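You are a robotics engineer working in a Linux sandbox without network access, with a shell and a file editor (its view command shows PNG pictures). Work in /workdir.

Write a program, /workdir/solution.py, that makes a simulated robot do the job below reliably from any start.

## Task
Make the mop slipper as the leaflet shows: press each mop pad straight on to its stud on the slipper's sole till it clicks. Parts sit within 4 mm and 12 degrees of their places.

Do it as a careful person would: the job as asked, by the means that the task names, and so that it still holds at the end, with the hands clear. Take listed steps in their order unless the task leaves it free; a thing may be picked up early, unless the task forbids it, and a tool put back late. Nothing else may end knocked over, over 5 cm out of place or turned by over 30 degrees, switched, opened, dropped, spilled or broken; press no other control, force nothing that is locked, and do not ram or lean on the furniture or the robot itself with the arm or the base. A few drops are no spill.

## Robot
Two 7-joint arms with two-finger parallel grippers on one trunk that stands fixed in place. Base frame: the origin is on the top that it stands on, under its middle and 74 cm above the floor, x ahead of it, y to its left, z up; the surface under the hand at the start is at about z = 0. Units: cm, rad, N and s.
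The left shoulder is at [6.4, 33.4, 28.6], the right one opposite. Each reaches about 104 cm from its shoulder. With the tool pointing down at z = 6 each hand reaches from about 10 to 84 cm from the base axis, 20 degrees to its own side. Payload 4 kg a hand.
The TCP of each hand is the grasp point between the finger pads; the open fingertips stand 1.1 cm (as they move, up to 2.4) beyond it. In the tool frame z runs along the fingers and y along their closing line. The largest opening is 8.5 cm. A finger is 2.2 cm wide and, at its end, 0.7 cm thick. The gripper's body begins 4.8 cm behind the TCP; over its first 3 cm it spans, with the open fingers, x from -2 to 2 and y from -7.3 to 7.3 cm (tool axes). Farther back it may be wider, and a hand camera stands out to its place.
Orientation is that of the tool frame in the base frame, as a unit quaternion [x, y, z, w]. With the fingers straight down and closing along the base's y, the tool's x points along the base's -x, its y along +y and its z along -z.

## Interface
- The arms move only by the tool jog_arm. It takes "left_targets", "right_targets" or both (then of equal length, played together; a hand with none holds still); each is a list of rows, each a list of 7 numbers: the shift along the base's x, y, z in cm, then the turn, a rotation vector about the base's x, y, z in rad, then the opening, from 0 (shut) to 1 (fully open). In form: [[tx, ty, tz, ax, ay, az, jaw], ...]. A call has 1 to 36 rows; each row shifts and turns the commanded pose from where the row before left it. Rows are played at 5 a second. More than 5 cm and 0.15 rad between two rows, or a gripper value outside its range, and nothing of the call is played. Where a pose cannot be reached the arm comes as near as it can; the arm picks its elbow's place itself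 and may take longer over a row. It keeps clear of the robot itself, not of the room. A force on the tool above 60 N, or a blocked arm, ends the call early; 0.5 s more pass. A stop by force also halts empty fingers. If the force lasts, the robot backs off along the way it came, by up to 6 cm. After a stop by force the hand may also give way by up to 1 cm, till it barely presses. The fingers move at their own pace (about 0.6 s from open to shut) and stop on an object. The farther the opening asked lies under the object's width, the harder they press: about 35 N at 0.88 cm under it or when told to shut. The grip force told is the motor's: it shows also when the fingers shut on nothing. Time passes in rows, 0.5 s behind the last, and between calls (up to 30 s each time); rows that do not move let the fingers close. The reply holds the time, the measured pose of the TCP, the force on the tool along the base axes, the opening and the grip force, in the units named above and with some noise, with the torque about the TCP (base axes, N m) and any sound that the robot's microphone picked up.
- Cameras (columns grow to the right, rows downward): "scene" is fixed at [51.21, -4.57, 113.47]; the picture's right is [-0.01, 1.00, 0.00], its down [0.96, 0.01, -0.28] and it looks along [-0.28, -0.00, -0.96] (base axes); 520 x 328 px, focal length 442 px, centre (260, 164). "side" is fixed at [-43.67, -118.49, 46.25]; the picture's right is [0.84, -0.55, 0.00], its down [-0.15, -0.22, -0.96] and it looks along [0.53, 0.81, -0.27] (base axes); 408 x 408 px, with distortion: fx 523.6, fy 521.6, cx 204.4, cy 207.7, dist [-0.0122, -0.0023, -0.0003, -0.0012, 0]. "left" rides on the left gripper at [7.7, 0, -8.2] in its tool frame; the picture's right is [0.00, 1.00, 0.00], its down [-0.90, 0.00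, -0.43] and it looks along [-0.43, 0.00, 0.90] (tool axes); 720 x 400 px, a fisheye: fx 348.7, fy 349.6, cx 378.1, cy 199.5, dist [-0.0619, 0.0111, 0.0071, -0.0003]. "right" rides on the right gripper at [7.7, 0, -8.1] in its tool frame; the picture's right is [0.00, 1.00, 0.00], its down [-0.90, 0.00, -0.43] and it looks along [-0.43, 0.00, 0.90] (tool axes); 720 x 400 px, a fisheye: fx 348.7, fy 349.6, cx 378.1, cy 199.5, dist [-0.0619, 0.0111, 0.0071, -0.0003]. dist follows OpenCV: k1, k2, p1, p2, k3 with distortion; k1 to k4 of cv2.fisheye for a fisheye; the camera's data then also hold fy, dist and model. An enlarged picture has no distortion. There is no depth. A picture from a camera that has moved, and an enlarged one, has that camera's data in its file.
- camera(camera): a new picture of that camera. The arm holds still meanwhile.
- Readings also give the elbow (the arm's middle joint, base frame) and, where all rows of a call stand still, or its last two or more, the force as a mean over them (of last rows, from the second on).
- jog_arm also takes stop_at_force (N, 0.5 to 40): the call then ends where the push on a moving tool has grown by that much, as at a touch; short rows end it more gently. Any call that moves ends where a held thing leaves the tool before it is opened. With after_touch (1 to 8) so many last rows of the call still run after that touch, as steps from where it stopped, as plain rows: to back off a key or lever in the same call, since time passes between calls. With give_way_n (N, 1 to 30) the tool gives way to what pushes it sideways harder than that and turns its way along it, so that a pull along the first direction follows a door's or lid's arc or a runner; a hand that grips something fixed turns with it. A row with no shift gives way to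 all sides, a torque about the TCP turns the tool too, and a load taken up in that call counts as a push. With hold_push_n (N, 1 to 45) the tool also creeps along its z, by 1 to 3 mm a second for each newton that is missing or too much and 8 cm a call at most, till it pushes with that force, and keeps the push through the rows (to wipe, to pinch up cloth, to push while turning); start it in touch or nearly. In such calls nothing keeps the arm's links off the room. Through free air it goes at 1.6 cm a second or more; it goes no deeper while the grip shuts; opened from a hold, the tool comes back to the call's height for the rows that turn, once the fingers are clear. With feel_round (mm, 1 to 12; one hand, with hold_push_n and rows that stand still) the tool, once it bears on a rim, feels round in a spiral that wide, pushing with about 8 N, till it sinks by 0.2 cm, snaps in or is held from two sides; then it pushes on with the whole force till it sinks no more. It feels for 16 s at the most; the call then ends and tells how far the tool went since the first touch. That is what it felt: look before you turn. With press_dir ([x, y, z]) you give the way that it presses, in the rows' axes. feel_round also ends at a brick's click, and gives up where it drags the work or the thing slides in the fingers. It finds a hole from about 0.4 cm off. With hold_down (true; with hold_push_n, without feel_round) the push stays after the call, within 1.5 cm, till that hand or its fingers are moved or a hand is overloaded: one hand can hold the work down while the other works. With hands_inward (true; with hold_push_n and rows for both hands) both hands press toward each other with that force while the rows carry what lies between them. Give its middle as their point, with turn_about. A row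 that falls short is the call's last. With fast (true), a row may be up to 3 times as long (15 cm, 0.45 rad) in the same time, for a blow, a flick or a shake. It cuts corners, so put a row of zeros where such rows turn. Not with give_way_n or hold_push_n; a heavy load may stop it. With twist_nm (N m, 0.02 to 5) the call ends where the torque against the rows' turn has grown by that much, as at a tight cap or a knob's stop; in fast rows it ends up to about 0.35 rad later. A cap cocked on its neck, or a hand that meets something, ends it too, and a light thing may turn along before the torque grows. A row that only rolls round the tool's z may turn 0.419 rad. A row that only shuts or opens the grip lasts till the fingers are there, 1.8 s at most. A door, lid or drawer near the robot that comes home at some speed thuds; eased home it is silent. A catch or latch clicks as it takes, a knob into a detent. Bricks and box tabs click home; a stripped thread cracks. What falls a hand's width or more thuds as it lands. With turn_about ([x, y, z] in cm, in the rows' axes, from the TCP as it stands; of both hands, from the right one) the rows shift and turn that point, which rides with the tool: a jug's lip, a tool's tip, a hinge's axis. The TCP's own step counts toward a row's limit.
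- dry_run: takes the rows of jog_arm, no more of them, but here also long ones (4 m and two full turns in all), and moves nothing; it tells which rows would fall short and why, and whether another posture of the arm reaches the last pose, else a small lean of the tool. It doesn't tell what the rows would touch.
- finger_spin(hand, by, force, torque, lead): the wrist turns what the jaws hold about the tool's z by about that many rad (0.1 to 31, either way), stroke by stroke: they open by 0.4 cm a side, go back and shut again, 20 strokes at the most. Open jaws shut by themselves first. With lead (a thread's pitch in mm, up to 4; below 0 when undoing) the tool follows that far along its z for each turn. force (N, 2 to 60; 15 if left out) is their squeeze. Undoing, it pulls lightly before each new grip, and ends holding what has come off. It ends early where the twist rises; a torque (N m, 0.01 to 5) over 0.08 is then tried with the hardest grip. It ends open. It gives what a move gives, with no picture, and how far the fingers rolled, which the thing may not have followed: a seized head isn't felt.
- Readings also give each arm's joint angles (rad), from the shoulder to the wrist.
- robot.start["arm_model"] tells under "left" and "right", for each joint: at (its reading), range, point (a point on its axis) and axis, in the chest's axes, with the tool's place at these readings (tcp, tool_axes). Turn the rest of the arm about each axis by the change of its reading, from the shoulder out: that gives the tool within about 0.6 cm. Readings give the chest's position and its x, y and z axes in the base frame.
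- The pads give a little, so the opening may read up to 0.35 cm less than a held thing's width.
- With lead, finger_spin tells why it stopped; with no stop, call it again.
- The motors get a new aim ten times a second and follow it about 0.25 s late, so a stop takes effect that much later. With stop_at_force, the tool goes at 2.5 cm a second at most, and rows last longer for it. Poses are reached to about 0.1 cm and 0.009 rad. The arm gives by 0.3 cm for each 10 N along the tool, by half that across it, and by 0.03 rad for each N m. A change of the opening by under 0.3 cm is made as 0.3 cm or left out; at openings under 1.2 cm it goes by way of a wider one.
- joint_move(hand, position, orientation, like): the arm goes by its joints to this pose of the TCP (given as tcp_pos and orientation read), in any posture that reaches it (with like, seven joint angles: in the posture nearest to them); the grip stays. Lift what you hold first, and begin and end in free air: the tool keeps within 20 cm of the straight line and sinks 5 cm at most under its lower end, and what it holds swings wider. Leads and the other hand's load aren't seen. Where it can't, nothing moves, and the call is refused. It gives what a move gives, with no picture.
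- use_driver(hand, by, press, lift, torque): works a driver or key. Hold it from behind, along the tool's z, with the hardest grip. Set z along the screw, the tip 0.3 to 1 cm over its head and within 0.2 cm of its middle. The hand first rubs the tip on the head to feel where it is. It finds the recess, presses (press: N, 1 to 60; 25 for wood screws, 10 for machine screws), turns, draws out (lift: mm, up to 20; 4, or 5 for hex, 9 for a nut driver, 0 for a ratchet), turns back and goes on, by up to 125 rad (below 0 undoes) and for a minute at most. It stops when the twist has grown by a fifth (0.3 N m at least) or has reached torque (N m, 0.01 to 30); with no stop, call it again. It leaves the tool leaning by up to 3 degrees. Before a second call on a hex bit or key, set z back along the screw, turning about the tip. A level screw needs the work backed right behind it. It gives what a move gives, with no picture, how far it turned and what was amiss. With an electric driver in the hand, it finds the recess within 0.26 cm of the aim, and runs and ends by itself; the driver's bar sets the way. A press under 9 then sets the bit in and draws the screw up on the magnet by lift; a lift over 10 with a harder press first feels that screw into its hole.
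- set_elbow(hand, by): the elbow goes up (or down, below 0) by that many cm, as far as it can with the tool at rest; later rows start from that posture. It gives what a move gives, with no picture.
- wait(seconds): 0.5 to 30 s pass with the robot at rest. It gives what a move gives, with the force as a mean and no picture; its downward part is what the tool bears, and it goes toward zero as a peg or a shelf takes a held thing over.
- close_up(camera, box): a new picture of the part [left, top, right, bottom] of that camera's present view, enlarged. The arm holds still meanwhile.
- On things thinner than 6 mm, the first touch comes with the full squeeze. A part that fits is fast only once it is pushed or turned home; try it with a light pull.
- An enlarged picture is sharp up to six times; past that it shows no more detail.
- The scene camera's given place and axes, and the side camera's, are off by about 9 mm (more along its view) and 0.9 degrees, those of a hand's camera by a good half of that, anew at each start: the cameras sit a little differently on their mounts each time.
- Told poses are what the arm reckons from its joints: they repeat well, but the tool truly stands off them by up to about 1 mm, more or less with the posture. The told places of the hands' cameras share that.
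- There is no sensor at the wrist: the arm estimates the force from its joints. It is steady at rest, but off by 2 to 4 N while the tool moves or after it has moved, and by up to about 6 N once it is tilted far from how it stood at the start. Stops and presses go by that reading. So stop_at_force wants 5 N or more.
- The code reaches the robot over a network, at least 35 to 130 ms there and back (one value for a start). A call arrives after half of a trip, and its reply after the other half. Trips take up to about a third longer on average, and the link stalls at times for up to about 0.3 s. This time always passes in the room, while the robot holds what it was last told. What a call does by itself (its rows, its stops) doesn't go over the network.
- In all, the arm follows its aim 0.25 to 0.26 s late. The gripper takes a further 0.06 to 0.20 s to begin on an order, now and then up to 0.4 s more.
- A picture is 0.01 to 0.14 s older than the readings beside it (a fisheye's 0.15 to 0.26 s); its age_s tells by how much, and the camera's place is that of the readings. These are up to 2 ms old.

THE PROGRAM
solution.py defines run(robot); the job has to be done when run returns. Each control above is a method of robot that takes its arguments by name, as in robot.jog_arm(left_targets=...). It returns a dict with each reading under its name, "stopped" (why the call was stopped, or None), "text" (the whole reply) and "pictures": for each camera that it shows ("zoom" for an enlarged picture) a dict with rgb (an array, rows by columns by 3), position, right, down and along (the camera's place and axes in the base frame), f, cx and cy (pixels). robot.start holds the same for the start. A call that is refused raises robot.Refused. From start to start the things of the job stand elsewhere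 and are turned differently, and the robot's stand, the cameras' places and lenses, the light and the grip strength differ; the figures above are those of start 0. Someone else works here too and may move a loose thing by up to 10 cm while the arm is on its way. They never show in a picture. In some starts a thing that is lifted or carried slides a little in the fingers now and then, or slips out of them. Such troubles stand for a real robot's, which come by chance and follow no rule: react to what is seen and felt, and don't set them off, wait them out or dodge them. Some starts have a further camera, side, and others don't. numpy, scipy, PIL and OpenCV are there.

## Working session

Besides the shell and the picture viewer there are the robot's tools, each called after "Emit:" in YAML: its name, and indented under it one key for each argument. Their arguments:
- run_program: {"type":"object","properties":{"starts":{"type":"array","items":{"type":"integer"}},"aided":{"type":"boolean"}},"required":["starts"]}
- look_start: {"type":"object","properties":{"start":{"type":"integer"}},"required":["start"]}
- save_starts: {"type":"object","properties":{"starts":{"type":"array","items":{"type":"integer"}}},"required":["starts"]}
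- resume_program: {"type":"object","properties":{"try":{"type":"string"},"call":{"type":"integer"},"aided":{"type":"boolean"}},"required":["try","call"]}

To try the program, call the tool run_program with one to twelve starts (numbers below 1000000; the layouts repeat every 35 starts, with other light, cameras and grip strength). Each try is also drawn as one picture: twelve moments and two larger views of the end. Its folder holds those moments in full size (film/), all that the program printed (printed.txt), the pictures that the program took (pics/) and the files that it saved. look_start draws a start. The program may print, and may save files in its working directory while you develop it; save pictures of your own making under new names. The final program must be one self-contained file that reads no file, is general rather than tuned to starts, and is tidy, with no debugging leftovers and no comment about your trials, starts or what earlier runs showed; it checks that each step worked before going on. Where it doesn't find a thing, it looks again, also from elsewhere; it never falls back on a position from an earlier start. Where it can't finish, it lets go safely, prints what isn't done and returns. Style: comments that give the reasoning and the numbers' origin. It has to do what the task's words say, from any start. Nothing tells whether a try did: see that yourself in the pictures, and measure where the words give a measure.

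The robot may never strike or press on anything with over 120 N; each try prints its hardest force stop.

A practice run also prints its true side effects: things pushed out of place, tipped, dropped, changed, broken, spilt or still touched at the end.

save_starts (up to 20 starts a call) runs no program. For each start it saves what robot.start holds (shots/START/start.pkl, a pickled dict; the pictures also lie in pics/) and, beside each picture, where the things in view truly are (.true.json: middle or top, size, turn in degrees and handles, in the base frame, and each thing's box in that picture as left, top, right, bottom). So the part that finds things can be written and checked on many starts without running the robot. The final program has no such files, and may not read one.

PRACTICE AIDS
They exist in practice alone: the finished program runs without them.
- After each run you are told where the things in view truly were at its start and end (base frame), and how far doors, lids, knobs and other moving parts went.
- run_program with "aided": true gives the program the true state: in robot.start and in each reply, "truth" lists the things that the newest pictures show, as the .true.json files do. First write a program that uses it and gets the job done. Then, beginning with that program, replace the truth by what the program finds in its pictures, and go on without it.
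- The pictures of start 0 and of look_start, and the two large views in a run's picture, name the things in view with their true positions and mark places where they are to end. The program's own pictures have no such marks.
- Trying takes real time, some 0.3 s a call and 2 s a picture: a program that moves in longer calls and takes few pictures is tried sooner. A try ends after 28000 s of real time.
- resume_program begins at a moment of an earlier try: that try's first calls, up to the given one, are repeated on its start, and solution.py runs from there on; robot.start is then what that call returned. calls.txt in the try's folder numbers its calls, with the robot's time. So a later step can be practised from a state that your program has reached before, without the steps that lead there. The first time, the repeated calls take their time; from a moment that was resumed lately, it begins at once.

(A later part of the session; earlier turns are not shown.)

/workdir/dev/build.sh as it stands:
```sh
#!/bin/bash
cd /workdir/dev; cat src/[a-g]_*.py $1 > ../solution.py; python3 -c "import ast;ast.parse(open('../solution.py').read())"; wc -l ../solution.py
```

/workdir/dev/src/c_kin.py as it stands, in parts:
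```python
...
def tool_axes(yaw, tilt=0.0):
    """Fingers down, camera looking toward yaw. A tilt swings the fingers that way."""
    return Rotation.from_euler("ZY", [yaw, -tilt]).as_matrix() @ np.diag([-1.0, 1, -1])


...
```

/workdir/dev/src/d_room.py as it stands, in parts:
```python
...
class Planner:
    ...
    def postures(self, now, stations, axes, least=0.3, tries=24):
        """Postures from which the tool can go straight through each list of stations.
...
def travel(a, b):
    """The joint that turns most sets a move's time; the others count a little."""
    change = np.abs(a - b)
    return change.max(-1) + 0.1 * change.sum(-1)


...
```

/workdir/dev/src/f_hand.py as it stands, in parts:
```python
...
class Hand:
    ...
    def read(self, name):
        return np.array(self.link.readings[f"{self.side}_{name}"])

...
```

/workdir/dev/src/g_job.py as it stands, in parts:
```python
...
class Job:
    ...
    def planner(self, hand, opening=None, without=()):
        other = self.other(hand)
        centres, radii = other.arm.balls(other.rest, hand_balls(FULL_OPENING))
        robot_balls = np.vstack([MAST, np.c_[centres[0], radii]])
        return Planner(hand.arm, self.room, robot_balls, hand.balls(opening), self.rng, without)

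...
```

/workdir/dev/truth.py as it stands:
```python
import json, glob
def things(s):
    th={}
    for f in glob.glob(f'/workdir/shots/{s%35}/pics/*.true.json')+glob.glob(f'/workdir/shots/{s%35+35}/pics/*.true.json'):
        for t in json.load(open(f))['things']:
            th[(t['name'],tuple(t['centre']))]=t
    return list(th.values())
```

```bash
cd /workdir; cat dev/src/g_job.py
```

```text
# -------------------------------------------------------------------- the job
UP = np.array([0, 0, 1.0])
WIDE_BOX, SLIPPER_BOX = [178, 0, 578, 400], [213, 35, 543, 365]     # squares of a hand's picture
HIGH, LOW = 46, 24          # cm from camera to slipper; from HIGH the fingers clear the leaflet
HOVER = 9.0                 # cm before a grasp at which the pad is measured
PINCH = 1.5                 # cm beyond the TCP: 0.7 cm up the fingers from their tips
# Between seated pads' cores there is 1.3 cm, and only the last 0.7 cm of a finger is thinner
# than that. So a pad is taken by its very top for mounting, and lower down just to be moved.
MOUNT_PINCH_Z, FETCH_PINCH_Z = 2.55, 2.0
FETCH_TILTS = (0, 0.3, -0.3, 0.55, -0.55, 0.8, -0.8, -1.0, -1.15)
LOOK_BACK, LOOK_UP = 6.5, 5.0   # from here the camera sees the stud past the held pad
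MOST_PUSH = 48.0            # N: push fits take up to 45, and the robot stops at 60
# The socket finds the pin from 0.2 cm off. After a miss the aim goes round in such steps.
AIM_OFFSETS = [(0, 0), (0, 0), (0.22, 0), (-0.22, 0), (0, 0.22), (0, -0.22)]


class Unfinished(Exception):
    """A step of the job can't be done."""


@dataclass
class Grasp:
    hand: Hand
    pad: Pad
    turn: float             # the tool's yaw less the pad's
    tilt: float = 0.0
    for_mounting: bool = True
    postures: np.ndarray = None
    costs: np.ndarray = None

    @property
    def width(self):
        return SHAPES[self.pad.kind].width(self.turn + np.pi / 2)

    @property
    def opening(self):
        return min(self.width + 1.8, FULL_OPENING)

    def pose(self, foot=0.0):
        axes = tool_axes(self.pad.pose[2] + self.turn, self.tilt)
        height = foot + (MOUNT_PINCH_Z if self.for_mounting else FETCH_PINCH_Z)
        return placed(self.pad.pose, (*SHAPES[self.pad.kind].grip, height)) - PINCH * axes[:, 2], axes


def approach(position, axes):
    """Stations along the fingers' line, down to a pose."""
    return [position - back * axes[:, 2] for back in (HOVER, HOVER / 2, 0)]


def mounting(position, axes):
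    """Stations from the look at a stud to the seat on it."""
    return [position + LOOK_UP * UP - LOOK_BACK * axes[:, 0], position + LOOK_UP * UP, position]


def square_turns(kind):
    """Turns of the tool at which the fingers close across a pad's width, on parallel faces."""
    return np.pi / 2 * np.array([1, 3, 0, 2] if kind == "square" else [1, 3])


class Job:
    def __init__(self, robot):
        self.link = Link(robot)
        self.hands = [Hand(self.link, side) for side in ("left", "right")]
        self.scene = Camera("scene")
        self.room = Room([hand.arm.foot for hand in self.hands])
        self.rng = np.random.default_rng(0)
        self.table = grid((40, 0), 100, 0.5, 0)
        self.bare = np.zeros(self.table.shape[:2], bool)    # where the table was seen bare
        self.last_place = None                              # of the pad that is being handled

    # ------------------------------------------------------------ getting about
    def other(self, hand):
        return self.hands[hand is self.hands[0]]

    def planner(self, hand, opening=None, without=()):
        other = self.other(hand)
        centres, radii = other.arm.balls(other.rest, hand_balls(FULL_OPENING))
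        robot_balls = np.vstack([MAST, np.c_[centres[0], radii]])
        return Planner(hand.arm, self.room, robot_balls, hand.balls(opening), self.rng, without)

    def move(self, hand, postures, costs):
        """Takes the hand to the best of the postures. Returns its number, or None if it didn't get there."""
        if not len(postures) or not self.send_to_rest(self.other(hand)):
            return None
        planner = self.planner(hand)
        number, route = planner.best_route(hand.joints, postures, costs)
        if route is None:
            return None
        hand.resting = False
        legs = [leg for a, b in zip(route, route[1:]) for leg in planner.legs(a, b)]
        return number if all(hand.swing(leg) for leg in legs) else None

    def send_to_rest(self, hand):
        for _ in range(3):
            if not hand.resting:
                hand.resting = self.move(hand, hand.rest[None], np.zeros(1)) is not None
        return hand.resting

    def spread_arms(self):
        """Both hands go up and out to the sides, clear of the cameras and of each other."""
        for hand in self.hands:
            hand.jog(np.maximum(hand.aim[0], (-np.inf, -np.inf, 42)))
            hand.rest = hand.joints
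        for hand in self.hands + self.hands[:1]:
            axes = [tool_axes(hand.outward * yaw) for yaw in (0.4, 1.4, 2.4)]
            _, postures, costs = self.planner(hand).postures(hand.joints, [[(12, hand.outward * 68, 46)]] * 3, axes)
            if abs(hand.aim[0][1]) < 67:
                self.move(hand, postures, costs)
            hand.rest, hand.resting = hand.joints, True

    def aim_camera(self, hand, target, distance, avoid=()):
        """Points the hand's camera at a target, from a side not to be avoided. Returns that side."""
        ways = [(yaw, tilt) for yaw in np.arange(12) * np.pi / 6 for tilt in (0, 0.3, -0.3, -0.6)
                if all(abs(wrap(yaw - used)) > 1.5 for used in avoid)]
        axes = [tool_axes(*way) for way in ways]
        stations = [[target - a @ (CAMERA_AT + distance * CAMERA_ALONG)] for a in axes]
        which, postures, costs = self.planner(hand).postures(hand.joints, stations, axes, least=2, tries=9)
        number = self.move(hand, postures, costs + 3 * np.abs(np.array(ways)[which, 1]))
        return None if number is None else ways[which[number]][0]

    def views_of(self, targets):
        """Wide pictures of the targets, each by the nearer hand that can look there."""
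        for target in targets:
            for hand in sorted(self.hands, key=lambda hand: np.linalg.norm(hand.arm.foot[:2] - target)):
                if self.aim_camera(hand, np.r_[target, SOLE_Z], HIGH) is not None:
                    yield hand.look()
                    break

    def scene_view(self):
        for hand in self.hands:
            self.send_to_rest(hand)
        return self.link.look(self.scene)

    # ----------------------------------------------------------------- looking
    def find_slipper(self):
        """Looks with the scene camera, then with the hands from above the table in front."""
        lookouts = [(x, y) for x in (35, 62, 15) for y in (0, 35, -35)]
        for view in itertools.chain([self.scene_view()], self.views_of(lookouts)):
            pose, score = search_slipper(view, view.on_plane(view.centre, STUD_Z), 55, self.room.seated)
            if score > 0.85:        # wrong places reach about 0.7
                self.place_slipper(pose)
                return view
        raise Unfinished("the slipper wasn't found")

    def place_slipper(self, pose):
        self.room.slipper = pose
        self.room.visited += list(placed(pose, STUDS[(0, -1), :2]))
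        for number, pad in self.room.seated.items():
            pad.pose = np.r_[placed(pose, SLOTS[number].stud), pose[2]]

    def survey(self, hand):
        """Calibrates the hand's camera on the studs, and maps the table from the same places.

        Three sides tell the camera's shift from the slipper's place; a nearer look, once the
        leaflet is known, tells the camera's turn from its shift.
        """
        sightings, sides, views, misfit = [], [], [], np.inf
        for distance in (HIGH, HIGH, HIGH, LOW):
            if distance == LOW:
                sides = []
                self.map_table(views)
            side = self.aim_camera(hand, np.r_[self.room.slipper[:2], STUD_Z], distance, sides)
            if side is None:
                continue
            sides.append(side)
            view, pose = hand.look(SLIPPER_BOX if distance == HIGH else WIDE_BOX), self.room.slipper
            if distance == HIGH:
                views.append(self.link.look(hand.camera))
                pose = search_slipper(view, pose, 25)[0]
            studs = sight_studs(view, pose, range(len(SLOTS)))
            if len(studs) >= (len(SLOTS) if distance == HIGH else 5):
                sightings.append((view, list(studs), view.project(np.array(list(studs.values())))))
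                pose, misfit = calibrate(hand.camera, sightings, pose)
                self.place_slipper(pose)
        for view in views:
            self.note_pads(view)
        return len(sightings) >= 3 and misfit < 0.7

    def map_table(self, views):
        for view in views:
            self.bare |= view.sample(view.bare(self.room.slipper), self.table) > 0.5
        pose, score = find_leaflet(self.bare, self.table, self.room.slipper)
        if score > 0.87:
            self.room.leaflet = pose

    def note_pads(self, view):
        """Enters the loose pads that a view shows, and strikes out those whose place is bare."""
        bare, fresh = view.bare(self.room.slipper), []
        for blob in (blob for colour in ("red", "teal") for blob in blobs(view, colour, 0, bare)):
            over_sole = view.on_plane(blob.pixels.mean(0), SOLE_Z + PAD_HEIGHT / 2)
            if blob.free.mean() < 0.5 or self.room.over_sole(over_sole):
                continue
            pad, misfit = blob.identify()
            if misfit > 3:
                continue
            if blob.free.mean() < 0.85 or misfit > 1.5:     # partly hidden: it may be of another kind
                pad.blur += 1
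            if view.camera is self.scene:                   # that camera isn't calibrated
                pad.blur += 0.4
            twins = [old for old in self.room.pads if old.colour == pad.colour and old not in fresh
                     and np.linalg.norm(old.pose[:2] - pad.pose[:2]) < 4.5]
            if all(pad.blur < 1.5 * old.blur + 0.05 for old in twins):
                self.room.pads = [old for old in self.room.pads if old not in twins] + [pad]
                self.room.visited.append(pad.pose[:2])
                twins = [pad]
            fresh += twins
        if view.camera is not self.scene:
            self.room.pads = [pad for pad in self.room.pads if pad in fresh
                              or view.sample(bare, grid(pad.pose, 1, 1, PAD_HEIGHT / 2)).min() < 0.5]

    def pads_for(self, slot):
        return [pad for pad in self.room.pads if (pad.colour, pad.kind) == (slot.colour, slot.kind)]

    def search(self, slot):
        """Looks where the pad last was, at doubtful pads, and then all over the table."""
        likely = [] if self.last_place is None else [self.last_place]
        likely += [pad.pose[:2] for pad in self.room.pads if pad.colour == slot.colour and pad.blur > 0.3]
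        everywhere = sorted(itertools.product((-5, 25, 55, 85), (-75, -45, -15, 15, 45, 75)),
                            key=lambda place: np.linalg.norm(place - self.room.slipper[:2]))
        scene = (self.scene_view() for _ in range(1))
        for view in itertools.chain(self.views_of(likely), scene, self.views_of(everywhere)):
            self.note_pads(view)
            if self.pads_for(slot):
                return
        raise Unfinished(f"{slot} wasn't found")

    # ------------------------------------------------------- choosing a grasp
    def reach_cost(self, hand, postures):
        """A change of hands costs the other one's way to its rest."""
        return travel(hand.joints, postures) + 3 * (not self.other(hand).resting)

    def mounting_grasp(self, pads, number):
        """The best upright grasp from which the same hand can also seat the pad; None if none."""
        slot, found = SLOTS[number], []
        turns, period = square_turns(slot.kind), 2 * np.pi / SHAPES[slot.kind].symmetry
        seated = Pad(slot.colour, slot.kind, np.r_[placed(self.room.slipper, slot.stud), self.room.slipper[2]])
        for hand in self.hands:
            seats = [Grasp(hand, seated, turn).pose(SOLE_Z) for turn in turns]
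            planner = self.planner(hand, Grasp(hand, seated, turns[0]).width, list(self.room.seated.values()))
            seat, seat_postures, seat_costs = planner.postures(
                hand.joints, [mounting(*pose) for pose in seats], [pose[1] for pose in seats])
            for pad, turn in itertools.product(pads, turns):
                grasp, suits = Grasp(hand, pad, turn), np.abs(wrap(turns[seat] - turn, period)) < 0.1
                if not suits.any():
                    continue
                planner = self.planner(hand, grasp.opening, [pad])
                _, grasp.postures, costs = planner.postures(hand.joints, [approach(*grasp.pose())], [grasp.pose()[1]])
                if len(costs):
                    carry = travel(grasp.postures[:, None], seat_postures[suits]) + seat_costs[suits]
                    grasp.costs = costs + carry.min(1) + 2 * pad.blur
                    found.append(grasp)
        return self.cheapest(found)

    def fetching_grasp(self, pads):
        """The best of all grasps, tilted and askew ones too, for a pad that has to be moved first."""
        found = []
        for hand, pad, turn in itertools.product(self.hands, pads, np.arange(16) * np.pi / 8):
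            grasps = [Grasp(hand, pad, turn, tilt, False) for tilt in FETCH_TILTS]
            if grasps[0].width > FULL_OPENING - 0.7 or np.linalg.norm(pad.pose[:2] - hand.arm.foot[:2]) > 104:
                continue
            poses = [grasp.pose() for grasp in grasps]
            which, postures, costs = self.planner(hand, grasps[0].opening, [pad]).postures(
                hand.joints, [approach(*pose) for pose in poses], [pose[1] for pose in poses], tries=9)
            askew = np.abs(wrap(square_turns(pad.kind) - turn)).min()
            for k in np.unique(which):
                grasps[k].postures = postures[which == k]
                grasps[k].costs = costs[which == k] + 3 * abs(grasps[k].tilt) + 6 * askew + 2 * pad.blur
                found.append(grasps[k])
        return self.cheapest(found)

    def cheapest(self, grasps):
        return min(grasps, key=lambda g: (g.costs + self.reach_cost(g.hand, g.postures)).min(), default=None)

    # ----------------------------------------------------------- handling a pad
    def pick(self, grasp):
        """Measures the pad from close by, takes it and lifts it. False if that has to be planned anew."""
        hand, expected = grasp.hand, grasp.pad
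        self.last_place = expected.pose[:2]
        hand.jog(opening=grasp.opening, rest=2)
        if self.move(hand, grasp.postures, grasp.costs) is None:
            return False
        self.note_pads(hand.look(WIDE_BOX))
        period = 2 * np.pi / SHAPES[expected.kind].symmetry
        for pad in self.pads_for(expected):
            turned = wrap(pad.pose[2] - expected.pose[2], period)
            if pad is not expected and np.linalg.norm(pad.pose[:2] - expected.pose[:2]) < 1 and abs(turned) < 0.12:
                pad.pose[2] = expected.pose[2] + turned
                grasp.pad = pad
                break
        else:
            if expected in self.room.pads:
                self.room.pads.remove(expected)
            return False
        position, axes = grasp.pose()
        above = approach(position, axes)[0]
        if hand.jog(above, axes) and hand.jog(position, step=0.5, stop_at_force=9):
            hand.jog(opening=0, rest=3)
            hand.hold = self.measure_hold(grasp)
        if hand.hold:
            self.room.pads.remove(grasp.pad)
        else:
            hand.jog(opening=grasp.opening, rest=3)
        hand.jog(above, axes, step=1.5)
        return hand.still_holds()

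    def measure_hold(self, grasp):
        """How the pad sits in the fingers, seen while it still stands on the table; None if badly."""
        hand, pad = grasp.hand, grasp.pad
        width = hand.read("gripper_width")
        if width < 2 or (grasp.for_mounting and abs(width - grasp.width) > 0.4):
            return None
        view, pose, foot = hand.look(WIDE_BOX), pad.pose, 0
        position, axes = hand.pose
        yaw = np.arctan2(-axes[0, 1], axes[1, 1])
        if grasp.for_mounting:
            middle = view.project(np.r_[pad.pose[:2], PAD_HEIGHT / 2])
            blob = min(blobs(view, pad.colour, 0, view.bare(self.room.slipper)), default=None,
                       key=lambda blob: np.linalg.norm(blob.pixels.mean(0) - middle))
            if blob is None:
                return None
            pose, foot, misfit = blob.fit(pad.kind, pad.pose, 0.15)
            if misfit > 2 or abs(wrap(yaw - pose[2] - grasp.turn)) > 0.1:
                return None
        pad.pose = pose
        return Hold(pad, grasp.tilt, wrap(yaw - pose[2]), axes.T @ (np.r_[pose[:2], foot] - position), view)

    def free_places(self, hand):
        """Places on the bare table at a handy distance, the roomiest and nearest first."""
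        room_round = cv2.distanceTransform(self.bare.astype(np.uint8), cv2.DIST_L2, 5)[::6, ::6] * 0.5
        places = self.table[::6, ::6][room_round > 4.5]
        clear = np.minimum(self.room.distance(places), room_round[room_round > 4.5] + 1.5)
        reach = np.linalg.norm(places - hand.arm.foot, axis=1)
        way = cdist(places[:, :2], [hand.aim[0][:2], self.room.slipper[:2]]).sum(1)
        cost = 0.05 * way - np.minimum(clear, 9)
        good = (clear > 5) & (reach > 27) & (reach < 68)
        return places[good][np.argsort(cost[good])]

    def set_down(self, hand, number=None):
        """Stands the held pad on the table, where it can be taken for slot `number` if one is given."""
        hold, tried = hand.hold, []
        for place in self.free_places(hand):
            if len(tried) == 25 or not hand.still_holds():
                break
            if any(np.linalg.norm(place - old) < 5 for old in tried):
                continue
            tried.append(place)
            poses = [hold.tool_pose((*place[:2], yaw), 0) for yaw in np.arange(12) * np.pi / 6]
            which, postures, costs = self.planner(hand, hand.read("gripper_width") + 1.5).postures(
                hand.joints, [approach(*pose) for pose in poses], [pose[1] for pose in poses], least=0.6, tries=9)
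            if not len(which):
                continue
            k = which[np.argmin(costs + travel(hand.joints, postures))]
            pad = Pad(hold.pad.colour, hold.pad.kind, np.r_[place[:2], k * np.pi / 6], 0.3)
            if number is not None and self.mounting_grasp([pad], number) is None:
                continue
            if self.move(hand, postures[which == k], costs[which == k]) is None or not hand.still_holds():
                continue
            position, axes = poses[k]
            self.last_place = place[:2]
            hand.jog(position, axes, step=0.4, stop_at_force=7)
            landed = hand.pose[0][2] < position[2] + 1.5        # if not, something lies in the way
            if landed:
                hand.jog(opening=min(hand.read("gripper_width") + 1.5, FULL_OPENING), rest=3)
                hand.hold = None
                self.room.pads.append(pad)
            hand.jog(approach(position, axes)[0], axes, step=1.5)
        return not hand.still_holds()

    def mount(self, hand, number):
        """Carries the held pad to its stud and presses it on. False if it isn't on."""
        hold, slot = hand.hold, SLOTS[number]
        stud, symmetry = placed(self.room.slipper, slot.stud), SHAPES[slot.kind].symmetry
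        turns = np.arange(symmetry) * 2 * np.pi / symmetry
        seats = [hold.tool_pose((*stud, self.room.slipper[2] + turn), SOLE_Z) for turn in turns]
        planner = self.planner(hand, hand.read("gripper_width"), list(self.room.seated.values()))
        which, postures, costs = planner.postures(hand.joints, [mounting(*s) for s in seats], [s[1] for s in seats],
                                                  tries=48)
        k = self.move(hand, postures, costs)
        if k is None:
            return False
        seat, axes = seats[which[k]]
        for offset in AIM_OFFSETS:
            if not hand.jog(mounting(seat, axes)[0], axes) or not hand.still_holds():
                return False
            view = hand.look(WIDE_BOX)
            if hold.slide(view) > 0.1:
                return False
            stud = self.measure_stud(view, number)
            if stud is None:
                self.slipper_lost = True
                return False
            target = stud[:2] + spin(self.room.slipper[2]) @ offset
            seat, axes = hold.tool_pose((*target, self.room.slipper[2] + turns[which[k]]), SOLE_Z)
            if hand.jog(seat + LOOK_UP * UP, axes) and hand.jog(seat + 1.2 * UP, step=0.5, stop_at_force=9, rest=1):
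                # Poses are reached to 0.1 cm but read to 0.01 cm: take the rest out.
                position, measured = hand.pose
                hand.shift(np.r_[target - (position + measured @ hold.socket)[:2], 0], rest=2)
                if self.press(hand):
                    hand.jog(opening=hand.read("gripper_width") + 0.6, rest=3)
                    hand.hold = None
                    self.room.seated[number] = Pad(slot.colour, slot.kind, np.r_[stud[:2], self.room.slipper[2]])
            hand.jog(seat + (LOOK_UP + 2) * UP, axes, step=1.0)
            if number in self.room.seated:
                return True
        return False

    def measure_stud(self, view, number):
        """Where a stud is now, as the slipper lies loose in its cradle; None if it isn't seen."""
        studs = sight_studs(view, self.room.slipper, [k for k in range(len(SLOTS)) if k not in self.room.seated])
        if number not in studs:
            return None
        seen, before = np.array(list(studs.values()))[:, :2], self.room.slipper

        def misses(pose):       # studs are good to 0.03 cm; with only one, the yaw stays
            return np.r_[(placed(pose, STUDS[list(studs), :2]) - seen).ravel() / 0.03, (pose[2] - before[2]) / 0.02]

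        self.place_slipper(least_squares(misses, before, loss="soft_l1").x)
        return studs[number]

    def press(self, hand):
        """Pushes straight down, harder step by step, till it clicks; then takes the push off."""
        snaps, idle = self.link.sounds.count("snap"), hand.read("contact_force")[2]
        hand.shift(-1.6 * UP, step=0.2, stop_at_force=6)
        for _ in range(12):
            push = hand.read("contact_force")[2] - idle
            if self.link.sounds.count("snap") > snaps or push > MOST_PUSH - 2:
                break
            # The arm gives by 0.3 cm for 10 N.
            if not hand.shift(-0.03 * min(7, MOST_PUSH - push) * UP, rest=1):
                break
        hand.jog(np.r_[hand.aim[0][:2], hand.pose[0][2]])
        return self.link.sounds.count("snap") > snaps

    # -------------------------------------------------------------- the steps
    def fit_pad(self, number):
        slot, self.last_place = SLOTS[number], None
        for _ in range(16):
            if not self.pads_for(slot):
                self.search(slot)
            pads = self.pads_for(slot)
            grasp = self.mounting_grasp(pads, number) or self.fetching_grasp(pads)
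            if grasp is None:
                raise Unfinished(f"no hand gets at {slot}")
            if not self.pick(grasp):
                continue
            hand, self.slipper_lost = grasp.hand, False
            if grasp.for_mounting and self.mount(hand, number):
                return
            if hand.still_holds() and not self.set_down(hand, number) and not self.set_down(hand):
                raise Unfinished(f"there is no room to put {slot} down")
            if self.slipper_lost:
                self.find_slipper()
        raise Unfinished(f"{slot} didn't click on")

    def do(self):
        self.spread_arms()
        first_view = self.find_slipper()
        self.note_pads(first_view)
        for hand in self.hands:
            self.survey(hand) or self.survey(hand)
        for number in range(len(SLOTS)):
            self.fit_pad(number)


def run(robot):
    job = Job(robot)
    try:
        job.do()
    except Unfinished as trouble:
        print("Not done:", trouble)
```

```bash
cd /workdir; cat dev/z_debug.py; echo ------; cat dev/lib.py; echo -----; cat dev/t6.py; echo ----; cat dev/data.py dev/mont.py
```

```text
# ---- development logging (not part of the final program)
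import functools, pickle, traceback
_LOG=open('log.txt','w',buffering=1); _DEPTH=[0]
def _short(x):
    if isinstance(x,Pad): return '%s %s (%.2f %.2f %.1f) b%.2f'%(x.colour,x.kind,x.pose[0],x.pose[1],np.degrees(wrap(x.pose[2])),x.blur)
    if isinstance(x,Grasp): return 'G[%s %s turn %.0f tilt %.2f %s c%.1f]'%(x.hand.side,_short(x.pad),np.degrees(x.turn),x.tilt,'mount' if x.for_mounting else 'FETCH',x.costs.min() if x.costs is not None else -1)
    if isinstance(x,Hold): return 'H[turn %.1f socket %s]'%(np.degrees(x.turn),x.socket.round(2))
    if isinstance(x,Hand): return x.side
    if isinstance(x,np.ndarray): return str(x.round(2).tolist()) if x.size<8 else 'arr%s'%(x.shape,)
    if isinstance(x,(float,np.floating)): return '%.2f'%x
    if isinstance(x,(list,tuple)): return '('+', '.join(_short(y) for y in x[:4])+')'
    if isinstance(x,dict): return 'keys%s'%list(x)
    if isinstance(x,(bool,np.bool_,int,np.integer,str,type(None),Slot)): return str(x)
    return ''
def log(*a): print('  '*_DEPTH[0]+' '.join(str(x) for x in a),file=_LOG)
def _trace(f,name,enter=False,after=None):
    @functools.wraps(f)
    def g(*a,**k):
        if enter: log('>',name,*[_short(x) for x in a]); _DEPTH[0]+=1
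        try: r=f(*a,**k)
        finally: _DEPTH[0]-=enter
        log('<',name,_short(r),after(*a) if after else ''); return r
    return g
for _n in ('survey','search','pick','set_down','mount','press','fit_pad','find_slipper','press_again','check','rescue','turn_over'):
    if hasattr(Job,_n): setattr(Job,_n,_trace(getattr(Job,_n),_n,True))
for _n in ('mounting_grasp','fetching_grasp','measure_hold'): setattr(Job,_n,_trace(getattr(Job,_n),_n))
Job.measure_stud=_trace(Job.measure_stud,'measure_stud',after=lambda s,*a:_short(s.room.slipper*[1,1,57.296]))
Job.map_table=_trace(Job.map_table,'map_table',after=lambda s,*a:_short(s.room.leaflet))
Job.note_pads=_trace(Job.note_pads,'note_pads',after=lambda s,*a:'; '.join(_short(p) for p in s.room.pads))
Hold.slide=_trace(Hold.slide,'slide')
for _n in ('search_slipper','calibrate','find_leaflet','sight_studs'): globals()[_n]=_trace(globals()[_n],_n)
_fit=Blob.fit
def _fit2(s,kind,pose,hs=0.01):
    r=_fit(s,kind,pose,hs)
    if hs>0.01: log('< fit',_short(r),'free %.2f'%s.free.mean())
    return r
Blob.fit=_fit2
class _Robot:
    def __init__(s,robot): s.r=robot; s.start=robot.start; s.Refused=robot.Refused; s.n=0
    def __getattr__(s,name):
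        def f(**kw):
            s.n+=1
            try: L=getattr(s.r,name)(**kw)
            except s.r.Refused as e: log('#%d'%s.n,name,'REFUSED',e,np.round(kw.get('position',0),1)); raise
            h=kw.get('hand') or ('left' if 'left_targets' in kw else 'right')
            extra=[l[:200] for l in L['text'].split('\n') if not l.startswith(('left_','right_','chest','clock','stops so','hardest')) and 'joints allow' not in l]
            if 'left_tcp_pos' in L: log('#%d'%s.n,name[:3],h[0],L['clock'],L[h+'_tcp_pos'],'F',L[h+'_contact_force'],'w',L[h+'_gripper_width'],L[h+'_grasp_force'],extra or '',L['stopped'] or '')
            else: log('#%d'%s.n,name,kw['camera'],[e for e in extra if 'heard' in e] or '',[(t['name'][:-8],t['centre'],t['yaw'],t['tilt']) for t in L.get('truth',[]) if 'mop pad' in t['name'] and (t['centre'][2]>1.35 or t['tilt'])] or '')
            return L
        return f
_run=run
def run(robot):
    try: _run(_Robot(robot))
    except Exception: log(traceback.format_exc()); raise
------
import glob
exec(''.join(open(f).read() for f in sorted(glob.glob('/workdir/dev/src/[a-g]_*.py'))))
from data import pics
from truth import things
from mont import mont
import pickle,time,json
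def truth_of(s):
    T=things(s); sl=[t for t in T if 'slipper' in t['name']][0]
    return T,np.array([*sl['centre'][:2],np.radians(sl['yaw'])])
def true_pads(T):
    out=[]
    for t in T:
        if 'mop pad' in t['name']:
            c,k=t['name'].split()[:2]; o=SHAPES[k].outline; pose=np.array([*t['centre'][:2],np.radians(t['yaw'])])
            out.append(Pad(c,k,np.r_[placed(pose,-(o.min(0)+o.max(0))/2),pose[2]]))
    return out
def survey_views(s):
    CAL=pickle.load(open('/workdir/dev/cal11.pkl','rb')); P=pics(f'/workdir/runs/011_start{s}')
    cams={h:Camera(h) for h in ('left','right','scene')}; cams['left'].error,cams['right'].error,sides=CAL[s]
    return [View(P[0],cams['scene'])]+[View(p,cams[h]) for p,h in zip(P[2:],sides) if 'model' in p]
STARTS=[101,107,109,114,117,118,122,125,126,134,137,139]
-----
from lib import *
import sys
class R: Refused=KeyError
def job_for(s):
    r=R(); r.start=pickle.load(open(f'../shots/{s}/start.pkl','rb')); J=Job(r); T,S=truth_of(s)
    L=min([t for t in T if t['name']=='leaflet'],key=lambda t:np.linalg.norm(t['centre'][:2]-S[:2])); L=np.array([*L['centre'][:2],np.radians(L['yaw'])]); L[:2]=placed(L,[0,-9.65])
    for h in J.hands:
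        q,ok=h.arm.solve(np.array([[-h.outward*1.4,0.3,0,1.4,0,1.4,0]]),np.array([12,h.outward*68,46]),tool_axes(h.outward*1.4)); assert ok[0]
        h.rest=q[0]; J.link.readings[h.side+'_joint angles']=q[0]
    J.room.leaflet=L; J.place_slipper(S)
    for p in true_pads(T):
        if all(np.linalg.norm(p.pose[:2]-o.pose[:2])>2 for o in J.room.pads): J.room.pads.append(p); J.room.visited.append(p.pose[:2])
    return J
if __name__=='__main__':
  for s in map(int,sys.argv[1:]):
    J=job_for(s); out=[]; t0=time.time()
    for n,slot in enumerate(SLOTS):
        P=J.pads_for(slot); g=J.mounting_grasp(P,n) or J.fetching_grasp(P)
        if g is None: out.append('NONE:%s@%s'%(slot.kind,P[0].pose.round(1))); pad=P[0]
        else:
            pad=g.pad; out.append(g.hand.side[0] if g.for_mounting else '%s(%s %.0f t%.2f c%.1f)'%(g.hand.side[0].upper(),slot.kind[:2],np.degrees(np.abs(wrap(square_turns(pad.kind)-g.turn)).min()),g.tilt,g.costs.min()))
        J.room.pads.remove(pad); J.room.seated[n]=pad; J.place_slipper(J.room.slipper)
    print(s,' '.join(out),'%.0fs'%(time.time()-t0),flush=True)
----
import glob,json,pickle,cv2,numpy as np,re
def pics(run):
    out=[]
    for f in sorted(glob.glob(run+'/pics/*.png'),key=lambda f:int(f.split('/')[-1].split('_')[0])):
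        if f.split('/')[-1].startswith('000'): continue
        try: j=json.load(open(f[:-4]+'.json'))
        except FileNotFoundError: continue
        j['rgb']=cv2.imread(f)[:,:,::-1].copy(); j['file']=f; out.append(j)
    return out
import pickle, sys, numpy as np, cv2
def mont(ims, cols):
    h=max(i.shape[0] for i in ims); w=max(i.shape[1] for i in ims)
    rows=(len(ims)+cols-1)//cols
    out=np.zeros((rows*h,cols*w,3),np.uint8)
    for k,i in enumerate(ims):
        out[k//cols*h:k//cols*h+i.shape[0],k%cols*w:k%cols*w+i.shape[1]]=i
    return out
if __name__=='__main__':
    for j in range(0,36,12):
        ims=[]
        for s in range(j,j+12):
            st=pickle.load(open(f'shots/{s}/start.pkl','rb'))
            im=st['pictures']['scene']['rgb'][:,:,::-1].copy()
            cv2.putText(im,str(s),(5,20),0,0.7,(255,0,255),2)
            ims.append(im)
        cv2.imwrite(f'dev/scene_{j}.png',mont(ims,3))
```

View /workdir/start0/pics/000_scene.png

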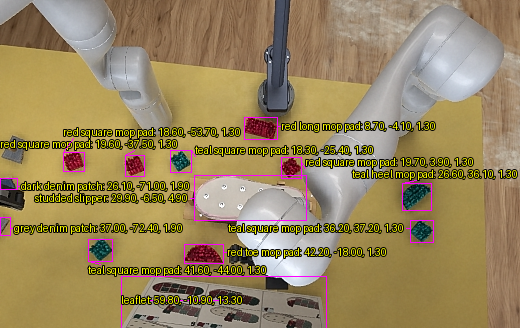

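```bash
cd /workdir/dev; python3 - <<'E'
s=open('t6.py').read()
old=s[s.index("        q,ok=h.arm.solve"):s.index("        h.rest=q[0]")]
s=s.replace(old,"        _,q,c=J.planner(h).postures(h.joints,[[(12,h.outward*68,46)]]*3,[tool_axes(h.outward*y) for y in (.4,1.4,2.4)]); q=q[[np.argmin(c+travel(h.joints,q))]]\n")
open('t6.py','w').write(s)
E
export OMP_NUM_THREADS=1 OPENBLAS_NUM_THREADS=1
(timeout 560 python3 t6.py $(seq 0 2 34) > a.txt 2>&1 &) ; timeout 560 python3 t6.py $(seq 1 2 33) > b.txt 2>&1; sleep 15; cat a.txt b.txt | sort -n
```

```text
0 R(he 0 t0.30 c1.8) L(lo 22 t0.30 c5.4) r r l l l R(sq 0 t-0.30 c2.1) r 6s
1 l l l l r r l l R(to 0 t0.30 c1.8) 4s
2 l r r l r l R(sq 0 t-0.30 c1.9) r r 3s
3 l L(lo 0 t-0.30 c1.9) l r l r l L(sq 0 t0.30 c1.9) l 4s
4 l R(lo 0 t0.30 c2.0) r r l L(sq 0 t-0.55 c3.0) R(sq 0 t0.55 c2.9) r r 5s
5 L(he 22 t0.55 c4.7) l l r l r l l l 3s
6 r l l r r l L(sq 0 t-0.30 c1.9) r l 5s
7 r l l r l r r R(sq 0 t-0.30 c1.9) l 3s
8 l l l l l r r l l 3s
9 R(he 0 t-0.30 c2.6) R(lo 22 t-1.00 c6.4) r r r r l r r 4s
10 l l l r r r r L(sq 23 t-0.55 c5.7) r 4s
11 l l r r r l l l r 3s
12 l l l r l r l L(sq 0 t0.30 c2.4) r 5s
13 l r l L(sq 0 t0.30 c1.9) R(sq 0 t-0.30 c1.9) l l R(sq 23 t-0.30 c4.9) r 7s
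14 R(he 0 t0.30 c1.8) r l r r l L(sq 0 t-0.30 c2.9) R(sq 0 t-0.30 c1.9) L(to 23 t-0.55 c6.5) 7s
15 l l r l l l r r l 4s
16 r l l l r r r r r 4s
17 l L(lo 22 t-0.30 c3.5) l l l l R(sq 0 t0.00 c1.0) R(sq 0 t-0.30 c2.4) l 5s
18 l R(lo 0 t-0.80 c4.6) l l r r l r r 4s
19 l R(lo 0 t-0.55 c3.7) l r l r l l l 3s
20 r l r r l r r R(sq 0 t-0.55 c2.8) r 3s
21 l l r r l r R(sq 0 t-0.30 c1.9) r L(to 0 t-0.55 c2.9) 4s
22 l L(lo 0 t0.55 c2.8) l r l l r L(sq 0 t-0.30 c2.0) r 4s
23 l l l r l l R(sq 0 t-0.55 c3.6) r r 4s
24 l L(lo 0 t0.80 c3.7) l l r l l l l 4s
25 l l l l l l l l r 2s
26 l L(lo 0 t0.30 c2.2) r r r r r l R(to 0 t-0.30 c2.1) 4s
27 l r l l r r r l l 3s
28 r l r r l l l r l 3s
29 r r l l r r L(sq 0 t-0.55 c2.8) l r 5s
30 L(he 0 t-0.30 c2.9) l r r r l l l l 4s
31 L(he 0 t0.00 c0.9) l l r l r l L(sq 0 t-0.30 c1.9) l 6s
32 r L(lo 0 t-0.30 c1.9) l r l r R(sq 0 t0.30 c2.1) r r 5s
33 l r l r r l r l r 3s
34 r r r r r r l r l 4s
```

```bash
cd /workdir/dev; ./build.sh z_debug.py
```

```text
1343 ../solution.py
```

Emit:
run_program:
  starts: [0]
  aided: true

```text
start 0: the program ran to its end; ended at 577 s after 353 calls; force stops 0; side effects: none; picture: runs/012_start0/film.png
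truly, at the start (base frame, cm): teal heel mop pad middle [26.6, 36.1, 1.3], turned 38.0 degrees; red long mop pad middle [8.7, -4.1, 1.3], turned -14.0 degrees; teal square mop pad middle [18.3, -25.4, 1.3], turned -56.0 degrees; red square mop pad middle [19.7, 3.9, 1.3], turned -145.0 degrees; red square mop pad middle [19.6, -37.5, 1.3], turned -67.0 degrees; teal square mop pad middle [36.2, 37.2, 1.3], turned 48.0 degrees; teal square mop pad middle [41.6, -44.0, 1.3], turned 133.0 degrees; red square mop pad middle [18.6, -53.7, 1.3], turned -158.0 degrees; red toe mop pad middle [42.2, -18.0, 1.3], turned 178.0 degrees; leaflet middle [59.8, -10.9, 13.3], turned -96.0 degrees; studded slipper middle [29.9, -6.5, 4.9], turned -96.0 degrees; grey denim patch middle [37.0, -72.4, 1.9], turned -116.0 degrees; dark denim patch middle [26.1, -71.0, 1.9], turned -74.0 degrees
truly, at the end (base frame, cm): teal heel mop pad middle [30.9, 4.7, 9.5], turned -94.0 degrees; red long mop pad middle [30.5, 0.0, 9.5], turned -96.0 degrees; teal square mop pad middle [32.3, -4.7, 9.5], turned -5.0 degrees; red square mop pad middle [27.8, -4.2, 9.5], turned -94.0 degrees; red square mop pad middle [31.9, -9.1, 9.5], turned -97.0 degrees; teal square mop pad middle [27.4, -8.7, 9.5], turned -6.0 degrees; teal square mop pad middle [31.4, -13.6, 9.5], turned -96.0 degrees; red square mop pad middle [27.0, -13.2, 9.5], turned -95.0 degrees; red toe mop pad middle [29.3, -18.1, 9.5], turned -97.0 degrees; studded slipper middle [30.0, -6.7, 4.9], turned -95.0 degrees; leaflet middle [59.8, -10.9, 13.3], turned -96.0 degrees
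```

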